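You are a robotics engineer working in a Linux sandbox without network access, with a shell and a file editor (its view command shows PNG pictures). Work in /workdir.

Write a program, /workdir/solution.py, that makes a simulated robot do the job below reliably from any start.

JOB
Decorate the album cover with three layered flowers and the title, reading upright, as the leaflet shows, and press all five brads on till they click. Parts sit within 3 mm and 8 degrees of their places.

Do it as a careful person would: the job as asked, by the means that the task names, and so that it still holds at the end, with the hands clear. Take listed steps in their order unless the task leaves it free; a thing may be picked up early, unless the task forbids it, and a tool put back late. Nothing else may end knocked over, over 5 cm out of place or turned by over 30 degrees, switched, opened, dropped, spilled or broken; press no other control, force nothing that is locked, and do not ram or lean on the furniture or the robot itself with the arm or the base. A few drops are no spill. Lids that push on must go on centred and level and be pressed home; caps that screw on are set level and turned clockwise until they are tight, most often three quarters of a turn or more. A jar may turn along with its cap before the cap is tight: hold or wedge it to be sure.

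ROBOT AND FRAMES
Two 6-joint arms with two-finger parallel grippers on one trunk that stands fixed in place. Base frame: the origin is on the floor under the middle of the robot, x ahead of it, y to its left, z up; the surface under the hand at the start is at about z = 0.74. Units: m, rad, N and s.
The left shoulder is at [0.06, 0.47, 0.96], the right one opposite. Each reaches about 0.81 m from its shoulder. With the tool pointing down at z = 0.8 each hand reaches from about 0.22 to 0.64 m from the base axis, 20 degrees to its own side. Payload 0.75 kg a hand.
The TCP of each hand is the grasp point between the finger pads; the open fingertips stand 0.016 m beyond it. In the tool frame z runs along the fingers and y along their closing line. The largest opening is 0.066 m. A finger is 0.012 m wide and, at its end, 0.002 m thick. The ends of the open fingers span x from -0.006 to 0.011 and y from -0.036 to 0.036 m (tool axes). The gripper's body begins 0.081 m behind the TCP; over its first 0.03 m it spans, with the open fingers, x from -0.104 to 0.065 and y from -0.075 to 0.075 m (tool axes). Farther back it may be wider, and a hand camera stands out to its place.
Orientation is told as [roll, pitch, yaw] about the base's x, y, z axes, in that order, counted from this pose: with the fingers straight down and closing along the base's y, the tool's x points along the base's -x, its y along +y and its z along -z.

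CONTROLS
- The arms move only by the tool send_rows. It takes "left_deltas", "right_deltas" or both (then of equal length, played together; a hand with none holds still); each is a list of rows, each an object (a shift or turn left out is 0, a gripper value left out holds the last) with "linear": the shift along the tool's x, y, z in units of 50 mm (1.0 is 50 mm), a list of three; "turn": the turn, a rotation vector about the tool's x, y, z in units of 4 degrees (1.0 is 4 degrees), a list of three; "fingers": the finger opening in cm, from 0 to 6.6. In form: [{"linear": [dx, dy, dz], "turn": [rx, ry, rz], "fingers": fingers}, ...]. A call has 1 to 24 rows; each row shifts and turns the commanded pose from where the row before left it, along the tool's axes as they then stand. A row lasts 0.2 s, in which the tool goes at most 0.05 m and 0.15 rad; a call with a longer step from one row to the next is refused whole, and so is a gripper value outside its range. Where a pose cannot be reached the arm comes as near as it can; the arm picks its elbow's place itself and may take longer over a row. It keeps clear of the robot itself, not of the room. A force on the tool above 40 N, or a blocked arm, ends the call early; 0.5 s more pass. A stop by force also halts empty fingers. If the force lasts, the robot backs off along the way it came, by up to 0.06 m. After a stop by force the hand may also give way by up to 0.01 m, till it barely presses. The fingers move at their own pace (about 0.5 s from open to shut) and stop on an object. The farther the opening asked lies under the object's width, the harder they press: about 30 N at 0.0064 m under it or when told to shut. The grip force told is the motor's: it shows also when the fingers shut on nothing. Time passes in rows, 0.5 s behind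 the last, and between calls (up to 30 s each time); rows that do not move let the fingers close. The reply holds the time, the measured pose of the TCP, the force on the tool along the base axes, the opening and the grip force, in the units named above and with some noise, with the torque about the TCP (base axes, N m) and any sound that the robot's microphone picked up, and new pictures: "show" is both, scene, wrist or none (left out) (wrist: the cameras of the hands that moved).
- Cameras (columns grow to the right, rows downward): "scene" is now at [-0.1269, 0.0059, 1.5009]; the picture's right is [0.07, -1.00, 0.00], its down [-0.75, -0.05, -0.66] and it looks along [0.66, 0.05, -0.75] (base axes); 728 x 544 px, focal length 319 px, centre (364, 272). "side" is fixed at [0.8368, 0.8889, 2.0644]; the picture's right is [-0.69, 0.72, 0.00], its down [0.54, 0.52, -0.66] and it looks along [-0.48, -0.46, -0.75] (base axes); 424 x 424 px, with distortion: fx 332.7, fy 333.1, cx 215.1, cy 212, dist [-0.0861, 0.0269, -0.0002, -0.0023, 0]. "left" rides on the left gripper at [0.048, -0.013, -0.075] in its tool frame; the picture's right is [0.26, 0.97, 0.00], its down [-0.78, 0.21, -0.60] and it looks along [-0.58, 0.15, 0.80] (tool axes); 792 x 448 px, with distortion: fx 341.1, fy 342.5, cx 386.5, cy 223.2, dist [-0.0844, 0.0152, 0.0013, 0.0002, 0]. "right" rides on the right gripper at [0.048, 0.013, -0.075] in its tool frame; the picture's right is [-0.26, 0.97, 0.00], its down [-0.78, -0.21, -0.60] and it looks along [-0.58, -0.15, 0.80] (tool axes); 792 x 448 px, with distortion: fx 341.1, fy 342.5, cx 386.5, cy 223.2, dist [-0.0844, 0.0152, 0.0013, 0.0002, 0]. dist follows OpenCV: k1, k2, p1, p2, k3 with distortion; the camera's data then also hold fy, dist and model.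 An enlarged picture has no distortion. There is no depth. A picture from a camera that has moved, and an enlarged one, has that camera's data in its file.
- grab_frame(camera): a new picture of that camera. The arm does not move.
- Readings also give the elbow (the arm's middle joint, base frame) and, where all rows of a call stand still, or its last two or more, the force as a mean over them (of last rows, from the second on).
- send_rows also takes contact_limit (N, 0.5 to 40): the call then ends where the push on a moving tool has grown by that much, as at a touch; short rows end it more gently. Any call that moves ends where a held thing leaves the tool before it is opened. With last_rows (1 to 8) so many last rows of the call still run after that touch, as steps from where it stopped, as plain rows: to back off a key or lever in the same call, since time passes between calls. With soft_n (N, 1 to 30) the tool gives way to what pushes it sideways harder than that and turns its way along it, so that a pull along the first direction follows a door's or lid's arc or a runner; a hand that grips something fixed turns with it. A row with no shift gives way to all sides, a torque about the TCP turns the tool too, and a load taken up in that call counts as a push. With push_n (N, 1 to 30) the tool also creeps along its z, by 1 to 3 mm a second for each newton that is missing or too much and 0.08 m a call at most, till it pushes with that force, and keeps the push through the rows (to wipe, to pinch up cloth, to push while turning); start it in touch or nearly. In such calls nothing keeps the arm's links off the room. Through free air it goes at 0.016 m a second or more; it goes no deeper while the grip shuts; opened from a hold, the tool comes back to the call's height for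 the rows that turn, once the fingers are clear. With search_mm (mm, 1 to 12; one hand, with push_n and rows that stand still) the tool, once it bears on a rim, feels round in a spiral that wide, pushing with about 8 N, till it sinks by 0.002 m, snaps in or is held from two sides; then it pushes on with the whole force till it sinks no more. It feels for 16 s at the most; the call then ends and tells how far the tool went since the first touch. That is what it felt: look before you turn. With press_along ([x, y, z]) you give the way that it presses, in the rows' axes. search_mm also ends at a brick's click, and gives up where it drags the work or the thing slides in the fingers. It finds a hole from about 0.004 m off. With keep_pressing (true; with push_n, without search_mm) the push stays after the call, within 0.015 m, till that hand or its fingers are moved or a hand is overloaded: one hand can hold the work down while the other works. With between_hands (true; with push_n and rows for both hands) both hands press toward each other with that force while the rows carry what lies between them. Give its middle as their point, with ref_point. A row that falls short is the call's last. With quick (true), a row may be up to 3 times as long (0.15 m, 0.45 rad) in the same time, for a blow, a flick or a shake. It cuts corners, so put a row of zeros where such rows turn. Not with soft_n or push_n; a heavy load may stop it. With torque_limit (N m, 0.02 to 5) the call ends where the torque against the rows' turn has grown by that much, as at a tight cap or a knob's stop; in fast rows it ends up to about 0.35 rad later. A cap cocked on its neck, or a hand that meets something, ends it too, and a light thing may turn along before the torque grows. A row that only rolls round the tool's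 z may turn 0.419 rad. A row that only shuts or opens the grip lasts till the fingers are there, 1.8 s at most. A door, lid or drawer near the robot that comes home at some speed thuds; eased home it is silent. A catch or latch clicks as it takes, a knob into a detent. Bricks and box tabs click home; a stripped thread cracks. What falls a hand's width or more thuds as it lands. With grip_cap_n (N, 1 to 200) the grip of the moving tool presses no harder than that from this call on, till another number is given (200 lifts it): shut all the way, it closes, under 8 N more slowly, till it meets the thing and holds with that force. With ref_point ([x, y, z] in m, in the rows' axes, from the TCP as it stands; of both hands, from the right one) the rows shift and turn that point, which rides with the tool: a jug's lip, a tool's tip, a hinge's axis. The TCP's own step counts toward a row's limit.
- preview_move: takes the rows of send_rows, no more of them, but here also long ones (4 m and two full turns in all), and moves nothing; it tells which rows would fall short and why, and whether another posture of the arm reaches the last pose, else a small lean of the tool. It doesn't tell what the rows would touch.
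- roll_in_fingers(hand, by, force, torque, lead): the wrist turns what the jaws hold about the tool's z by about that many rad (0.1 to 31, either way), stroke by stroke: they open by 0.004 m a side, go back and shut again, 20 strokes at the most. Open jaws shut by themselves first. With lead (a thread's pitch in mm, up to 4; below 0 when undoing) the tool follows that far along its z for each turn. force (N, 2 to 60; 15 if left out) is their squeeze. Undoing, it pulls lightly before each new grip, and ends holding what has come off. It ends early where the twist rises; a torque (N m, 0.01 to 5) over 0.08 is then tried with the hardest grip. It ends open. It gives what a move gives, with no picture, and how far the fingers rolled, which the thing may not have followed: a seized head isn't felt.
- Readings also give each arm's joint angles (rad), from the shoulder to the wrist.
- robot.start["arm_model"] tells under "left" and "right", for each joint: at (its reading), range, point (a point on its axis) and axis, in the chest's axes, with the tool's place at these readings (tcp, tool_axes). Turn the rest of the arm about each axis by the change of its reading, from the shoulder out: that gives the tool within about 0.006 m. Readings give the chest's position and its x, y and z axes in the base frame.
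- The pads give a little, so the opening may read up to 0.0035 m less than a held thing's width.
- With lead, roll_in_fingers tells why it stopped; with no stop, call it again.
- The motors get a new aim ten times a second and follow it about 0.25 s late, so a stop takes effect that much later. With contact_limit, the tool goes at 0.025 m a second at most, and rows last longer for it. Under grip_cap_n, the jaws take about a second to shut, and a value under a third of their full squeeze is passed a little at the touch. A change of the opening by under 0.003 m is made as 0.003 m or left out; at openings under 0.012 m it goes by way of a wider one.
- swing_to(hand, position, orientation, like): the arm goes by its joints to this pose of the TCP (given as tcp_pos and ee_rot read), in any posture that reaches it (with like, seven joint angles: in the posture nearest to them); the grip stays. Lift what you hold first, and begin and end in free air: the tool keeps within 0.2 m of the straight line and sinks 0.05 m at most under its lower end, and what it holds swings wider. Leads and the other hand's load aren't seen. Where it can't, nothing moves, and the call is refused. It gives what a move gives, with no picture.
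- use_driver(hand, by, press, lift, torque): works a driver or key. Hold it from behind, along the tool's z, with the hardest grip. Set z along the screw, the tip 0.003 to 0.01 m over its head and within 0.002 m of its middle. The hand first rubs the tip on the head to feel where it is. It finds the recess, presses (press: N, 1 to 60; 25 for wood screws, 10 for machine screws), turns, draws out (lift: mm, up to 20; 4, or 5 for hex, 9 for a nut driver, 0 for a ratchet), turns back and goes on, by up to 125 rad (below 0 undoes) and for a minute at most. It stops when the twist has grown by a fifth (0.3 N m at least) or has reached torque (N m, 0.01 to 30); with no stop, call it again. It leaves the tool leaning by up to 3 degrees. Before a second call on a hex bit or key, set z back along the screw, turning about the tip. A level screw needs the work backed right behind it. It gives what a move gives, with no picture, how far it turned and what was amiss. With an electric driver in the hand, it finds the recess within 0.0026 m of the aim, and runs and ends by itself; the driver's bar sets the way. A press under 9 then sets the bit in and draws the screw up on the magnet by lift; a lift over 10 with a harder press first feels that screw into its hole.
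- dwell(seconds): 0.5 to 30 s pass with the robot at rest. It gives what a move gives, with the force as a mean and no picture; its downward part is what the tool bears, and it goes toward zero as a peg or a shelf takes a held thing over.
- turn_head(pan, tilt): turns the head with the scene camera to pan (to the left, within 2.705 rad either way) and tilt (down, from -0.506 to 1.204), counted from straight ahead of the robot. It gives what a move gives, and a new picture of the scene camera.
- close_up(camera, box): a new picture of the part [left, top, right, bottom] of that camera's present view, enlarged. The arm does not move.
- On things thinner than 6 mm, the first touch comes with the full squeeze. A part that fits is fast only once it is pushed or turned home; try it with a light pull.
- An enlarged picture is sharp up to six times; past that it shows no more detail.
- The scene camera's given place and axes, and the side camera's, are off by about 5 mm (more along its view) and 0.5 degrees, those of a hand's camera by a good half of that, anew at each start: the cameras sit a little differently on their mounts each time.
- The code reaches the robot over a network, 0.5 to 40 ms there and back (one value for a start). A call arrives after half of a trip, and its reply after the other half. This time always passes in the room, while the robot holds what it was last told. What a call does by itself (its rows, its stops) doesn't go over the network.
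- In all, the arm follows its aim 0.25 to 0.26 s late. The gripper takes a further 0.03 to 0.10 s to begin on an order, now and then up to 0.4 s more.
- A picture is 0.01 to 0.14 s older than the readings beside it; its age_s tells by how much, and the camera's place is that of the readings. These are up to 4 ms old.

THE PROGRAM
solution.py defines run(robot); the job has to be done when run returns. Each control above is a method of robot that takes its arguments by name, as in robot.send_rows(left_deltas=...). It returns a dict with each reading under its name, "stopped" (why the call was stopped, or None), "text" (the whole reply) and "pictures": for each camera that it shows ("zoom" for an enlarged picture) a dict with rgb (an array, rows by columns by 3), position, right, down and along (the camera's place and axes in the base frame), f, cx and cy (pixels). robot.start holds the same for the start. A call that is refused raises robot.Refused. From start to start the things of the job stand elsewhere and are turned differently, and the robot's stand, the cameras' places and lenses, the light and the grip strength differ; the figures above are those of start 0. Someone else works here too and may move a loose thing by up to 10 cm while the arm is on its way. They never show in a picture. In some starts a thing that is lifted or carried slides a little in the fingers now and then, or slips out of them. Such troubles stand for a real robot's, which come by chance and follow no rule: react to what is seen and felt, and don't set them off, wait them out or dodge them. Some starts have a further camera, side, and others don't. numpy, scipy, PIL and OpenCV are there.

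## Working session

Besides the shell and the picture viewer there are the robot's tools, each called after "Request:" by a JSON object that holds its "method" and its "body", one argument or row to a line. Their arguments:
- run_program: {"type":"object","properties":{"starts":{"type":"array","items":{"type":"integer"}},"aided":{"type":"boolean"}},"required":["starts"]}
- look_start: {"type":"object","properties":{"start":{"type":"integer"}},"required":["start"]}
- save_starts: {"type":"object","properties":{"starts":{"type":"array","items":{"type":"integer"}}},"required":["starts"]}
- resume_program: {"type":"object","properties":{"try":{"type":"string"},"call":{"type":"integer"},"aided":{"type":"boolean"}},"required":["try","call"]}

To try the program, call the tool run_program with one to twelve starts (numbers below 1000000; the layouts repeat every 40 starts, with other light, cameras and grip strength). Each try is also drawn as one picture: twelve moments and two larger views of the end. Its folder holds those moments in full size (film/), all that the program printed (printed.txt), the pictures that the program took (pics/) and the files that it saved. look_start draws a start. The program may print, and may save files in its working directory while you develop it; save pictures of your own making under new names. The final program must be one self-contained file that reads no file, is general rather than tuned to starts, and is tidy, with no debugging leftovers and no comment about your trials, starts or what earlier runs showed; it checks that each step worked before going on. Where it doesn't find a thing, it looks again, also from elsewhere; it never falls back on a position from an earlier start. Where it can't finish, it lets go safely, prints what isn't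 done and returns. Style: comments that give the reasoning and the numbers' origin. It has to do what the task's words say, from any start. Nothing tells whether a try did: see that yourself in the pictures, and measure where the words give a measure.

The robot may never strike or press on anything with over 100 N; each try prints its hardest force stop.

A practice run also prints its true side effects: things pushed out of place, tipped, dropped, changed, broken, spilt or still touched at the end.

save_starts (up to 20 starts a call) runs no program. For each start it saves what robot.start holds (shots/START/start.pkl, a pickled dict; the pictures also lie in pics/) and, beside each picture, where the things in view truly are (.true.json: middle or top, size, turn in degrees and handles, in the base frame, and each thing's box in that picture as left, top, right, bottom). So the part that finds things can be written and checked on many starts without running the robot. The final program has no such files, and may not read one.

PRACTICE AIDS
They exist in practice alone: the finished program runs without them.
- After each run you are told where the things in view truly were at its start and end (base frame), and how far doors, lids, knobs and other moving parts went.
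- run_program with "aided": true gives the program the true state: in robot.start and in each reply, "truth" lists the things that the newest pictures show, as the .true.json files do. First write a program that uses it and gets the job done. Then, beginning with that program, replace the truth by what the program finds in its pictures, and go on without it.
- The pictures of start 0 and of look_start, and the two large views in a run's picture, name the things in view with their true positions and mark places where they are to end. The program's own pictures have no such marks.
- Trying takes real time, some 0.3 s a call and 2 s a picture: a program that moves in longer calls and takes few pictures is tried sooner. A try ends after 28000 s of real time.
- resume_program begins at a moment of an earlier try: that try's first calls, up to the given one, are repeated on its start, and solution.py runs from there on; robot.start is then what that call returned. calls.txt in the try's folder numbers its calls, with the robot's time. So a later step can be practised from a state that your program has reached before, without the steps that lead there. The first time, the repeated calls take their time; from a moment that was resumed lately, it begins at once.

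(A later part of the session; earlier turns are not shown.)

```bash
        With `rise` its height is fitted too, by its size; that takes a picture from nearby.
        """
        turns = self.shape.period or overturned(pose) == 1
        pose, quality = refine(view, self.shape, pose, [2, 2, rise, 0, 0, 0.1 if turns else 0])
        if self.off_colour(view, pose) > 0.1:
            return pose, 0.0
        return pose, quality * coloured_share(view, self.shape, self.colour, pose)

    def off_colour(self, view, pose):
        skin = apply(pose, self.shape.skin)
        colours = view.colours(skin)[view.shows(skin)]
        return np.median(colour_gap(view, colours, self.colour)) if len(colours) > 4 else 1.0

    def resting(self, view, pose):
        """The pose moved along the line of sight until the part rests on what is there."""
        half = half_height(self.shape, pose)
        supports = [(self.place[Z, 3] - half, [self.place[:2, 3]], 3.5)]
        if isinstance(self.shape, Rosette):
            supports.append((STAND_TOP, STANDS, 3))
        if isinstance(self.shape, Title):
            supports.append((TITLE_REST_TOP, [TITLE_REST], 15))
        for level, spots, within in supports:
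            there = view.slid(pose, level + half)
            if norm(there[:2, 3] - spots, axis=1).min() < within:
                return there
        return next(view.slid(pose, level + half) for level in (COVER_TOP, 0, -BOARD_THICKNESS)
                    if ground(view.slid(pose, level + half)) >= level)

    def examine(self, view, rough):
        """The best fit at a rough find, among the ways in which such a part can lie."""
        if isinstance(self.shape, Rosette):
            trials = [rough @ turn(Z, share * self.shape.period) for share in (0, 1 / 3, -1 / 3)]
        elif isinstance(self.shape, Brad):
            trials = [shift(*rough[:3, 3]) @ attitude for attitude in self.shape.attitudes]
        else:
            trials = [rough]
        fits = [self.fit(view, self.resting(view, trial)) for trial in trials]
        if isinstance(self.shape, Brad):
            # From above it has the same outline on its head as upright: the hole decides.
            hole = refine(view, Disc(2.3), fits[1][0] @ shift(0, 0, -Brad.height / 2), [0.2, 0.2, 0, 0, 0, 0], (0.8, 0.6))
            NOTE('brad', q=np.round([fits[0][1], fits[1][1], max(f[1] for f in fits[2:]), hole[1]], 2), at=fits[0][0][:3, 3].round(), index=view.index)
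            del fits[0 if hole[1] > 0.7 else 1]
        return max(fits, key=lambda fit: fit[1])

    def sightings(self, view, around, reach, levels, count=2):
        """Such parts within `reach` of a spot, lying at about one of these levels; the best first."""
        trials = [shift(*around[:2], level + self.shape.height / 2) @ attitude
                  for level in levels for attitude in self.shape.attitudes]
        finds = [self.examine(view, rough) for rough in search(view, self.shape, self.colour, trials, reach, count)]
        return distinct([(pose, quality, view) for pose, quality in finds if quality > 0.5])

    def in_place(self):
        """Well within the 3 mm and 8 degrees that are asked for."""
        turned = wrapped(yaw_of(self.pose) - yaw_of(self.place)) if self.shape.period else 0
        return (not overturned(self.pose) and abs(turned) < np.radians(6)
                and apart(self.pose, self.place) < 2 and abs(self.pose[Z, 3] - self.place[Z, 3]) < 2)
'''
open('src/d_parts.py','w').write(s)

s=open('src/e_plan.py').read()
a=s.index("STANDS = "); b=s.index("DECK_EDGE,")
s=s[:a]+s[b:]
a=s.index("    def __init__(self, shape, pose, arms, blocks"); b=s.index("        fingers, body = (")
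s=s[:a]+'''    def __init__(self, shape, pose, arms, blocks, final=False):
        self.pose, self.final = pose, final
        self.overturned = overturned(pose)
        self.round = shape.period == 0 and self.overturned != 1
        headings = np.degrees(yaw_of(pose)) + (np.arange(0, 360, 90) if self.overturned == 1 else shape.grips)
        x, y, z = pose[:3, 3]
        # Only where it lies on a stand or on the rests can the fingers reach below a part.
        raised = z - ground(pose) > TITLE_REST_TOP and norm((x, y) - np.r_[STANDS, [TITLE_REST]], axis=1).min() < 15
        depth = shape.grip_depth if raised else min(shape.grip_depth, half_height(shape, pose) - 1.2)
        toe_height = z - depth
        # The part's middle is to lie on the fingers' middle line, 3 mm from their low edge.
        leans = np.array([shift((depth * np.sin(lean) - 3) / np.cos(lean), 0, 0) @ attitude(0, tilt)
                          for tilt, lean in zip(TILTS, np.radians(TILTS))])
        self.toes = shift(x, y, toe_height) @ turn(Z, np.radians(headings))[:, None] @ leans

'''+s[b:]
a=s.index("        self.joints, self.costs = {}, {}"); b=s.index("def best_move(")
s=s[:a]+'''        self.joints = {arm: arm.joints_for(self.toes) for arm in arms}
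        self.costs = {arm: crowding + np.maximum(strain(self.joints[arm]),
                                                 strain(arm.joints_for(shift(0, 0, HOVER - toe_height) @ self.toes)))
                      for arm in arms}


'''+s[b:]
s=s.replace('''class Station:''','''def strain(q):
    """The cost of a posture: near a joint's end, a straight elbow or a straight wrist, the hand
    cannot be steered finely."""
    room = np.minimum(q - Arm.LOWEST, Arm.HIGHEST - q)
    return (8 * shortfall(room[..., 1], 0.02, 0.3) + 4 * shortfall(room[..., 2], 0.05, 0.5)
            + 4 * shortfall(np.minimum(q[..., 4], room[..., 4]), 0.2, 0.6)
            + 4 * shortfall(room[..., 5], 0.06, 0.25) + 0.3 * q[..., 3] ** 2)


class Station:''')
s=s.replace("allowed &= start.overturned == end.overturned + 1","allowed &= start.overturned == end.overturned + 1 and not end.final")
s=s.replace("end = Station(part.shape, part.place, arms, blocks)","end = Station(part.shape, part.place, arms, blocks, final=True)")
s=s.replace("spots[:, Z] = [ground(spot) for spot in spots]","spots[:, Z] = [ground(shift(*spot)) for spot in spots]")
s=s.replace("        if part.pose[Z, Z] < 0.5:","        if overturned(part.pose):")
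open('src/e_plan.py','w').write(s)

s=open('dev/rec.py').read()
s=s.replace("def follow(self,path,**kw):\n    q0=self.q; lag=self.lag.copy()\n    try: _follow(self,path,**kw)","def follow(self,path,lag=0,**kw):\n    q0=self.q\n    try: _follow(self,path,lag,**kw)")
open('dev/rec.py','w').write(s)
s=open('dev/env.py').read()
s=s.replace("from tile import tile","def NOTE(*a,**k): NOTES.append((a,k))\nNOTES=[]; View.index=None\nfrom tile import tile")
open('dev/env.py','w').write(s)
E
cat > src/f_job.py <<'E'


# ---------------------------------------------------------------------------------------------
# The job
# ---------------------------------------------------------------------------------------------

# From the leaflet: about where each flower's post is, and its colours from the bottom up.
FLOWERS = [((90, 45), ("yellow", "orange", "white")),
           ((95, -55), ("red", "pink", "yellow")),
           ((-15, 58), ("white", "brown", "teal"))]
TITLE_POSTS = [(-10, -8), (-10, -82)]
FLOWER_TIP, TITLE_TIP = 22.0, 12.0
# The higher a layer lies on the post, the less room is left for the fingertips under it.
LAYERS = {"large": Rosette(26.0, 8, (25.24, 1.03, 0.25, -0.23), grip_depth=5.5),
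          "medium": Rosette(19.7, 7, (19.30, 0.79, 0, -0.14), grip_depth=5.0),
          "small": Rosette(14.1, 6, (13.80, 0.55, -0.13), grip_depth=4.5)}


class Job:
    def __init__(self, robot):
        self.robot = robot
        self.arms = [Arm(robot, hand) for hand in ("left", "right")]
        self.board = self.map = self.overview = None
        self.parts, self.posts = [], []

    # ----- Looking -----

    def zoom(self, points):
        """An enlarged picture of the head camera that holds these points."""
        pixels, size = self.overview.project(points), self.overview.size
        half = (np.ptp(pixels, axis=0) / size).max() * size / 2
        middle = np.clip((pixels.min(0) + pixels.max(0)) / 2, half, size - half)
        box = np.r_[middle - half, middle + half].round().astype(int).tolist()
        return View(self.robot.close_up(camera="scene", box=box)["pictures"]["zoom"], self.overview.pose)

    TILES = list(itertools.product((-70, 110), (230, 0, -230)))

    def tiles(self):
        """The whole board and its rim, enlarged, with the arms out of the way."""
        for arm in self.arms:
            arm.park()
        return [self.zoom(np.array(list(itertools.product((x - 105, x + 105), (y - 130, y + 130), [0]))))
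                for x, y in self.TILES]

    def map_board(self):
        for arm in self.arms:
            arm.park()
        picture = self.robot.grab_frame(camera="scene")["pictures"]["scene"]
        self.overview = View(picture, inv(find_board(picture)) @ told_pose(picture))
        views = self.tiles()
        self.map = BoardMap(views)
        self.overview.pose = views[0].pose
        seen = told_pose(picture) @ inv(self.overview.pose)
        self.board = shift(*seen[:2, 3], TABLE_HEIGHT + BOARD_THICKNESS) @ turn(Z, yaw_of(seen))
        for arm in self.arms:
            arm.board = self.board
        return views

    def find_post(self, views, near, tip):
        foot = Part("post", Disc(5.65), "cream", shift(*near, COVER_TOP), tip)
        view = min(views, key=lambda view: view.off_centre(foot.place[:3, 3]))
        found = foot.sightings(view, near, 15, [COVER_TOP])
        if not found:
            raise Trouble("a post is not where the leaflet shows it")
        self.posts.append(Block(found[0][0], 0, 0, 2.5, tip))
        return found[0][0]

    def list_parts(self, views):
        """The parts in the leaflet's order: layer by layer, then the title, then the brads."""
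        posts = [self.find_post(views, near, FLOWER_TIP) for near, _ in FLOWERS]
        for layer, (size, shape) in enumerate(LAYERS.items()):
            for post, (_, colours) in zip(posts, FLOWERS):
                self.parts.append(Part(f"{size} {colours[layer]} rosette", shape, colours[layer],
                                       post @ shift(0, 0, (layer + 0.5) * shape.height), FLOWER_TIP))
        left, right = (self.find_post(views, near, TITLE_TIP) for near in TITLE_POSTS)
        along = (left - right)[:3, 3]
        place = (left + right) / 2 @ turn(Z, np.arctan2(-along[X], along[Y])) @ shift(0, 0, Title.height / 2)
        self.parts.append(Part("title", Title(), "cream", place, TITLE_TIP))
        seats = ([(post @ shift(0, 0, len(LAYERS) * Rosette.height), FLOWER_TIP) for post in posts]
                 + [(post @ shift(0, 0, Title.height), TITLE_TIP) for post in (left, right)])
        brad = Brad()
        for number, (seat, tip) in enumerate(seats, 1):
            self.parts.append(Part(f"brad {number}", brad, "copper", seat @ shift(0, 0, Brad.height / 2), tip))

    def is_new(self, shape, pose):
        """Whether a find is a loose part, and neither a finished one nor an empty stand."""
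        if isinstance(shape, Brad) and norm(pose[:2, 3] - STANDS, axis=1).min() < 9:
            return False
        return not any(part.done and part.shape is shape and apart(part.place, pose) < 10 for part in self.parts)

    def survey(self, views):
        """Find the parts that are still loose in the head camera's pictures."""
        for shape, kin in itertools.groupby([part for part in self.parts if not part.done], lambda part: part.shape):
            kin = list(kin)
            finds = [find for part in (kin[:1] if isinstance(shape, Brad) else kin)
                     for view, middle in zip(views, self.TILES)
                     for find in part.sightings(view, middle, 140, [6], 8 if isinstance(shape, Brad) else 2)]
            taken = [part.place for part in self.parts if part.done and part.shape is shape]
            finds = [(pose, quality, view) for pose, quality, view in distinct(finds) if self.is_new(shape, pose)
                     and all(apart(view.slid(pose, place[Z, 3]), place) > 8 for place in taken)]
            # Parts of one shape share out the finds by colour, which keeps orange and brown apart.
            gaps = np.array([[part.off_colour(view, pose) - 0.02 * quality + 1e-4 * rank for pose, quality, view in finds]
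                             for rank, part in enumerate(kin)])
            for part in kin:
                part.pose = None
            for row, column in zip(*linear_sum_assignment(np.minimum(gaps, 0.09))):
                if gaps[row, column] < 0.09:
                    kin[row].pose = finds[column][0]
        NOTE('survey', parts=[(p.name, p.pose, p.place) for p in self.parts], pics=[v.index for v in views], pose=views[0].pose, B=self.board)

    def look(self, arm, **options):
        """A picture from the hand at rest, matched to the map; the arm learns from it where it is."""
        arm.send([arm.aim], show="wrist", **options)
        view = View(arm.reply["pictures"][arm.hand], arm.tool @ arm.mount)
        first = not arm.calibration.sightings
        Fingers(arm.width).hide(view, arm.pose)
        try:
            self.map.register([view], 45 if first else 11)
            before = arm.pose  # dev
            arm.sighted(view.pose)
            NOTE('look', hand=arm.hand, index=view.index, jump=(arm.pose - before)[:3, 3], cam=view.pose)
            arm.grey = view.grey
        except Trouble:
            NOTE('blind', hand=arm.hand, index=view.index)
            if first:
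                raise
            view.pose, view.grey = arm.tool @ arm.mount, arm.grey   # off the map the readings must do
        return view

    def clear_way_for(self, arm):
        for other in self.arms:
            if other is not arm:
                other.park()

    def look_from_above(self, arm, spot, height):
        self.clear_way_for(arm)
        outward = np.r_[spot, 0] - apply(inv(self.board), arm.chain.shoulder) * (1, 1, 0)
        heading = np.degrees(np.arctan2(outward[Y], outward[X])) + 25 * arm.chain.sign
        toe = (*spot, height) - outward * max(0, 1 - 660 / norm(outward))       # as far as it gets with ease
        arm.travel(shift(*toe) @ attitude(heading, 30), fingers=Arm.WIDEST)
        return self.look(arm)

    def calibrate(self, arm):
        """The first sightings, over the ferns, which unlike the grid don't repeat."""
        views = [self.look_from_above(arm, spot, height)
                 for spot, height in (((-10, -50 * arm.chain.sign), 80), ((70, 0), 55))]
        toe, quality = max((measure_toe(view, arm) for view in views), key=lambda fit: fit[1])
        NOTE('toe', hand=arm.hand, toe=toe, quality=quality)
        if quality < 0.5:
            raise Trouble(f"the {arm.hand} hand's fingertips are not seen")
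        arm.toe = toe

    def locate(self, part, view, around, reach):
        """Update the part's pose from a hand's picture; it is None if the part isn't there."""
        others = [other.pose for other in self.parts
                  if other is not part and other.shape is part.shape and other.pose is not None]
        levels = {around[Z, 3] - half_height(part.shape, around), ground(around), ground(shift(20, 0, 0) @ around)}
        finds = [find for find in part.sightings(view, around[:2, 3], reach, levels, 4)
                 if self.is_new(part.shape, find[0]) and all(apart(find[0], other) > 8 for other in others)]
        if not finds:
            part.pose = None
            NOTE('missing', name=part.name, pic=view.index, cam=view.pose, pose=around)
            return
        part.pose = finds[0][0]
        sized, quality = part.fit(view, part.pose, rise=3)
        NOTE('found', name=part.name, pic=view.index, cam=view.pose, pose=part.pose, quality=finds[0][1], over=overturned(part.pose), free=(sized, quality), up=Title.uprightness(view, part.pose) if isinstance(part.shape, Title) else 0)
        if not isinstance(part.shape, Brad) and quality > finds[0][1] and sized[Z, 3] > part.pose[Z, 3] + 2.5:
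            part.pose = sized           # it lies on something, or hangs on its post

    def find(self, part):
        """Look for a lost part: with the head, then with the hands, first behind the board's edge."""
        views = self.tiles()
        self.map.register(views, 5)
        self.survey(views)
        for x, y in itertools.product((150, 10, -130), (-200, -330, -70, 70, 200, 330)):
            if part.pose is not None:
                return
            arm = self.arms[int(apply(self.board, (x, y, 0))[Y] < 0)]
            view = self.look_from_above(arm, (x, y), 80)
            for spot in lattice(view.pose[:3, 3], 70, 70).reshape(-1, 3):
                if part.pose is None:
                    self.locate(part, view, shift(*spot[:2], part.shape.height / 2), 38)
        if part.pose is None:
            raise Lost(f"the {part.name} is nowhere to be seen")

    # ----- Handling -----

    def blocks(self, moved):
        return fixtures(self.board) + self.posts + [
            Block(shift(*part.pose[:3, 3]) @ turn(Z, yaw_of(part.pose)), *part.shape.footprint,
                  part.pose[Z, 3] + half_height(part.shape, part.pose))
            for part in self.parts if part is not moved and part.pose is not None]

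    def approach(self, part):
        """Plan the part's next move and bring the hand over it. Gives that move, and the grip as
        the toe's pose in the part's frame."""
        for _ in range(4):
            planned = part.pose
            move = next_move(part, self.arms, self.blocks(part))
            NOTE('move', name=part.name, cost=move.cost, hand=move.arm.hand, take=move.take, put=move.put)
            self.clear_way_for(move.arm)
            move.arm.travel(at_height(move.take, HOVER), fingers=part.shape.width + 16)
            self.locate(part, self.look(move.arm), planned, 25)
            if part.pose is None:
                break
            change = twist(inv(planned) @ part.pose)
            if norm(change[:3]) < 3 and norm(change[3:]) < 0.15:
                return move, inv(planned) @ move.take
        raise Trouble(f"the {part.name} is no longer where it was seen")

    def pick(self, arm, part, grip):
        """Take the part under the hand and lift it. Gives its pose in the toe's frame."""
        take = part.pose @ grip
        clear = part.pose[Z, 3] + half_height(part.shape, part.pose) + 10
        arm.line(at_height(take, clear), fingers=part.shape.width + 8)
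        arm.settle(at_height(take, clear - 3), across=2, height=5)
        arm.line(shift(0, 0, 2) @ take, step=3)
        arm.settle(take, across=0.9, height=0.9)
        before = arm.pose
        view = self.look(arm, fingers=0, grip_cap_n=part.shape.squeeze)
        pose, quality = part.fit(view, shift(0, 0, max(0, arm.pose[Z, 3] - before[Z, 3])) @ part.pose)
        NOTE('gripped', name=part.name, pic=view.index, cam=view.pose, pose=pose, quality=quality, free=part.fit(view, pose, 3), before=before, toe=arm.pose, take=take, width=arm.width)
        if not part.held_at(arm.width):
            raise Trouble(f"the fingers have missed the {part.name}")
        held = inv(arm.pose) @ pose
        arm.sink(-6)
        arm.line(at_height(arm.pose, HOVER))
        return held

    def measure_held(self, arm, part, held):
        """The part's pose in the toe's frame, anew: it may have slid in the fingers."""
        view = self.look(arm)
        expected = arm.pose @ held
        rise = 0 if isinstance(part.shape, Brad) else 3
        pose, quality = part.fit(view, expected, rise)
        if quality < 0.6:
            trials = [shift(0, 0, -drop) @ expected for drop in (0, 4)]
            fits = [part.fit(view, rough @ turn(Z, angle), rise) for angle in (0, -0.2, 0.2)
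                    for rough in search(view, part.shape, part.colour, trials, 12, 1)]
            pose, quality = max([(pose, quality)] + fits, key=lambda fit: fit[1])
        NOTE('held', name=part.name, pic=view.index, cam=view.pose, pose=pose, quality=quality, free=part.fit(view, pose, 3), change=twist(inv(expected) @ pose)[[0, 1, 2, 5]] * (1, 1, 1, 57.3), width=arm.width, place=part.place)
        if quality < 0.3 or not part.held_at(arm.width):
            raise Trouble(f"the {part.name} does not sit in the fingers as it should")
        return inv(arm.pose) @ pose

    def thread(self, arm, part, held, target):
        """Lower the held part's hole over the post's tip. Gives its pose in the toe's frame."""
        half = part.shape.height / 2
        on_tip = part.tip + half
        held = self.measure_held(arm, part, held)
        arm.line(at_height(target, on_tip + 8) @ inv(held), step=6)
        for _ in range(6):
            held = self.measure_held(arm, part, held)
            entry = at_height(target, on_tip - 0.3) @ inv(held)
            if not arm.reaches(entry):
                break
            # The title has to meet two posts at once, so it may hardly be turned.
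            arm.settle(entry, across=0.55, height=2.2, angle=0.012 if isinstance(part.shape, Title) else 0.03,
                       point=apply(held, (0, 0, -half)), above=4)
            above = arm.pose @ held  # dev
            arm.sink((arm.pose @ held)[Z, 3] - on_tip + 5)
            if (arm.pose @ held)[Z, 3] > on_tip - 2:
                arm.sink(6)
            NOTE('sunk', name=part.name, above=above, pose=arm.pose @ held, place=part.place, tip=on_tip)
            held = self.measure_held(arm, part, held)
            if (arm.pose @ held)[Z, 3] < on_tip - 1.5 and apart(arm.pose @ held, target) < 1.8:
                return held
            arm.sink(-6)
        raise Trouble(f"the {part.name} does not go onto its post")

    def press_home(self, arm, part, held):
        for force in (6, 12, 18, 24, 30, 34):
            arm.press(force)
            clicked = "click" in arm.reply["text"]
            NOTE('press', force=force, clicked=clicked, read=arm.reply[arm.hand + '_force'])
            self.measure_held(arm, part, held)
            if clicked:
                return
        raise Trouble(f"{part.name} does not click")

    def let_go(self, arm):
        arm.send([arm.aim], fingers=arm.width + 10)
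        if arm.pose[Z, 3] < HOVER - 10:
            arm.sink(-6)
            arm.line(at_height(arm.pose, HOVER))

    def set_down(self, arm, held, target):
        """Lower the part until it, or a fingertip, rests lightly on the board."""
        goal = target @ inv(held)
        arm.line(shift(0, 0, 8) @ goal, step=8)
        for _ in range(6):
            height = arm.pose[Z, 3]
            arm.sink(6)
            if height - arm.pose[Z, 3] < 1.5 and arm.pose[Z, 3] < goal[Z, 3] + 8:
                return
        raise Trouble("the hand does not find the board")

    def carry(self, part):
        """One move of a part, to its place or to a spot on the way there, and a look at the result."""
        move, grip = self.approach(part)
        arm = move.arm
        target = frame((move.put @ inv(grip))[:3, :3], move.station.pose[:3, 3])
        held = self.pick(arm, part, grip)
        arm.travel(at_height(target @ inv(held), HOVER))
        if not move.station.final:
            self.set_down(arm, held, target)
        elif isinstance(part.shape, Brad):
            self.press_home(arm, part, self.thread(arm, part, held, target))
            arm.follow([arm.q])
        else:
            held = self.thread(arm, part, held, target)
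            # The fingertips reach lower than the part: they stop just short of the layer below.
            goal = at_height(target @ inv(held), target[Z, 3] - part.shape.height / 2 + 2.5)
            if goal[Z, 3] < arm.pose[Z, 3] - 1.5:
                arm.line(goal, step=2)
        self.let_go(arm)
        if move.put[Z, X] < 0:          # with the camera below, the hand sees too little
            view = self.look_from_above(arm, target[:2, 3], HOVER)
        else:
            view = self.look(arm)
        self.locate(part, view, target, 25)
        part.done = move.station.final and part.pose is not None and part.in_place()

    def install(self, part):
        for _ in range(8):
            if part.pose is None:
                self.find(part)
            self.carry(part)
            if part.done:
                return

    def work(self):
        views = self.map_board()
        self.list_parts(views)
        self.survey(views)
        for arm in reversed(self.arms):
            self.calibrate(arm)
        for part in self.parts:
            self.install(part)
        self.tiles()


class Lost(Exception):
    pass


def run(robot):
    Job(robot).work()
E
cat >> src/d_parts.py <<'E'

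    def held_at(self, opening):
        """Whether fingers that have shut this far are on the part; the pads give by up to 3.5 mm."""
        least = Brad.height if isinstance(self.shape, Brad) else self.shape.width
        return least - 3.5 < opening < 1.06 * self.shape.width + 1
E
python - <<'E'
s=open('/workdir/src/d_parts.py').read()
s=s.replace('''    true_pose, view.pose = view.pose, arm.mount
''','''    view.pose = arm.mount
    view.free[:] = 1
''').replace('''    view.pose = true_pose
''','')
s=s.replace('''    fits = [refine(view, fingers, pose, [2, 2, 2, 0, 0, 0])
            for pose in search(view, fingers, "black", trials, 12)]''','''    fits = [refine(view, fingers, pose, [2, 2, 2, 0, 0, 0])
            for trial in trials for pose in search(view, fingers, "black", [trial], 12, 1)]''')
open('/workdir/src/d_parts.py','w').write(s)
E
cat > dev/t12.py <<'E'
# replay the survey on recorded scene zooms
from env import *
PL={f'{n} {c} rosette':(x,y,14.5) for n,y,cs in(('large',265,'white red yellow'),('medium',175,'pink orange brown'),('small',-250,'white teal yellow')) for x,c in zip((80,-10,-100),cs.split())}; PL['title']=(-115,0,12)
for r in runs(*map(int,sys.argv[1:3])):
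    m=(r['map']+r['survey'])[0]; sv=[View(r.pic(i),m['pose']) for i in m['pics']]; t=time.time(); NOTES.clear()
    J=Job(type('F',(),{'start':r['start'][0]['reply']})); sv=[min(sv,key=lambda v:v.off_centre(np.r_[c,0.])) for c in J.TILES]
    J.map=BoardMap(sv); J.list_parts(sv); J.survey(sv); out=[]
    for p in J.parts:
        if p.pose is None: out.append('MISSING '+p.name)
        elif p.name in PL:
            if norm(p.pose[:3,3]-PL[p.name])>1 or abs(yaw_of(p.pose))>.04: out.append(f'{p.name} {P(p.pose)}')
        else: out.append(f'{p.pose[:3,3].round()}o{overturned(p.pose)}')
    v=min(sv,key=lambda v:v.off_centre(np.r_[-115,0,0.]))
    print(r.start,round(time.time()-t),'up',round(Title.uprightness(v,shift(-115,0,12)),2),*out); print('    ',[k['q'].tolist() for a,k in NOTES if a[0]=='brad' and k['q'][:3].max()>.4])
E
python dev/t12.py 10 12
```

```text
4 21 up 0.58 large white rosette [ 80.8 265.7  14.5  -0.5] small yellow rosette [-100.3 -250.    14.5   -3.4] small teal rosette [ -10.3 -249.9   14.5    3.8] [-163. -280.    5.]o0 [ -16. -226.    5.]o0 [ 122. -310.    7.]o1 [  48. -122.    5.]o0 [-113. -292.    5.]o0
     [[0.87, 0.81, 0.79, 0.0], [0.84, 0.84, 0.73, 0.0], [0.91, 0.88, 0.88, 0.0], [0.77, 0.76, 0.7, 0.34], [0.93, 0.88, 0.92, 0.27], [0.89, 0.79, 0.93, 0.58], [0.9, 0.84, 0.86, 0.0], [0.84, 0.82, 0.79, 0.0]]
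15 17 up 0.58 small yellow rosette [-100.3 -250.    14.5    3.9] small teal rosette [ -10.2 -249.9   14.5    2.6] [ 162. -260.    7.]o1 [ 110. -192.    5.]o0 [ -60. -126.    5.]o0 [-142. -234.    5.]o0 [-155.  -81.    5.]o0
     [[0.88, 0.88, 0.74, 0.0], [0.88, 0.88, 0.69, 0.43], [0.87, 0.88, 0.73, 0.23], [0.85, 0.85, 0.72, 0.17], [0.92, 0.85, 0.9, 0.44], [0.88, 0.76, 0.9, 0.41]]
16 16 up 0.59 small teal rosette [ -10.2 -250.    14.5    2.9] [ -61. -214.    5.]o0 [  -7. -223.    5.]o0 [-127. -315.    5.]o0 [  45. -204.    5.]o0 [ 116. -130.    5.]o0
     [[0.87, 0.88, 0.76, 0.0], [0.86, 0.86, 0.75, 0.0], [0.88, 0.87, 0.79, 0.12], [0.88, 0.86, 0.82, 0.13], [0.88, 0.84, 0.85, 0.41], [0.86, 0.83, 0.8, 0.25], [0.85, 0.82, 0.82, 0.27], [0.86, 0.86, 0.77, 0.0]]
23 19 up 0.57 large white rosette [ 80.8 265.6  14.5  -0.6] small teal rosette [ -10.4 -249.9   14.5    3.6] [   6. -172.    5.]o0 [ 102. -230.    7.]o1 [ 150. -276.    7.]o1 [-145. -165.    5.]o0 [ -60. -189.    5.]o0
     [[0.85, 0.84, 0.76, 0.0], [0.89, 0.86, 0.81, 0.24], [0.83, 0.85, 0.7, 0.39], [0.86, 0.8, 0.86, 0.58], [0.86, 0.71, 0.88, 0.46], [0.88, 0.84, 0.81, 0.21]]
25 21 up 0.59 small teal rosette [ -10.2 -250.    14.5    3.8] [-142. -211.    5.]o0 [ -74. -223.    5.]o0 [ -90. -152.    5.]o0 [ 186. -176.  -13.]o0 [  57. -208.    5.]o0
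     [[0.89, 0.89, 0.74, 0.0], [0.85, 0.86, 0.71, 0.36], [0.86, 0.86, 0.7, 0.38], [0.5, 0.85, 0.8, 0.22], [0.9, 0.87, 0.82, 0.14], [0.53, 0.29, 0.49, 0.19]]
28 18 up 0.59 large white rosette [ 80.8 265.6  14.5  -0.7] small white rosette [  80.  -250.    14.5   -2.6] small teal rosette [ -10.2 -249.9   14.5    3.5] [  -1. -136.    5.]o0 [ 125. -147.    5.]o0 [  67. -128.    5.]o0 [ 139. -273.    7.]o1 MISSING brad 5
     [[0.74, 0.82, 0.74, 0.0], [0.89, 0.87, 0.78, 0.0], [0.9, 0.84, 0.86, 0.36], [0.87, 0.75, 0.88, 0.28], [0.9, 0.81, 0.88, 0.27], [0.87, 0.81, 0.82, 0.25], [0.89, 0.89, 0.79, 0.0]]
31 21 up 0.6 small yellow rosette [-100.3 -250.    14.5    3.6] small teal rosette [  -9.9 -250.    14.5    2.7] [-162.  -61.    5.]o0 [  -1. -139.    5.]o0 [  94. -221.    5.]o0 [ -47. -202.    5.]o0 [-153. -233.    5.]o0
     [[0.89, 0.86, 0.8, 0.0], [0.84, 0.85, 0.65, 0.45], [0.84, 0.82, 0.72, 0.0], [0.86, 0.85, 0.71, 0.21], [0.87, 0.83, 0.78, 0.0], [0.86, 0.78, 0.85, 0.33], [0.88, 0.85, 0.79, 0.0]]
1 17 up 0.61 large white rosette [ 80.8 265.6  14.5  -0.5] small teal rosette [ -10.2 -249.9   14.5    3.7] [  99. -226.    7.]o1 [ -64. -162.    5.]o0 [ 125. -263.    7.]o1 [-88. -85.   5.]o0 [-146.  -99.    5.]o0
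     [[0.89, 0.89, 0.73, 0.35], [0.89, 0.88, 0.69, 0.39], [0.88, 0.86, 0.75, 0.0], [0.89, 0.88, 0.69, 0.32], [0.88, 0.73, 0.89, 0.33], [0.89, 0.77, 0.89, 0.39]]
12 19 up 0.59 small teal rosette [ -10.3 -249.8   14.5    3.3] [ 132. -191.    5.]o0 [ 116. -145.    5.]o0 [ -26. -146.    5.]o0 [ -97. -110.    5.]o0 [-163. -208.    5.]o0
     [[0.86, 0.86, 0.7, 0.17], [0.88, 0.85, 0.78, 0.0], [0.85, 0.85, 0.7, 0.15], [0.83, 0.84, 0.76, 0.3], [0.0, 0.28, 0.64, 0.0], [0.91, 0.25, 0.91, 0.24], [0.89, 0.77, 0.89, 0.3], [0.87, 0.85, 0.77, 0.0]]
19 19 up 0.59 small teal rosette [ -10.2 -250.    14.5    2.9] [  29. -140.    5.]o0 [-123. -191.    5.]o0 [-128. -263.    5.]o0 [ -39. -142.    5.]o0 [-129. -149.    5.]o0
     [[0.86, 0.87, 0.74, 0.0], [0.91, 0.86, 0.79, 0.0], [0.85, 0.86, 0.72, 0.0], [0.85, 0.85, 0.7, 0.33], [0.84, 0.84, 0.67, 0.51], [0.8, 0.82, 0.71, 0.23], [0.9, 0.88, 0.8, 0.0], [0.82, 0.8, 0.78, 0.0], [0.88, 0.88, 0.79, 0.0]]
9 20 up 0.61 large white rosette [ 80.9 265.6  14.5  -0.9] small teal rosette [ -10.  -250.    14.5    2.3] [ -29. -169.    5.]o0 [-107. -215.    5.]o0 [ -55. -219.    5.]o0 [-133. -247.    5.]o0 [  -8. -134.    5.]o0
     [[0.81, 0.85, 0.73, 0.2], [0.85, 0.87, 0.74, 0.36], [0.84, 0.85, 0.71, 0.6], [0.85, 0.87, 0.71, 0.43], [0.85, 0.85, 0.71, 0.27], [0.85, 0.85, 0.73, 0.33], [0.88, 0.89, 0.81, 0.33], [0.84, 0.85, 0.74, 0.36]]
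```

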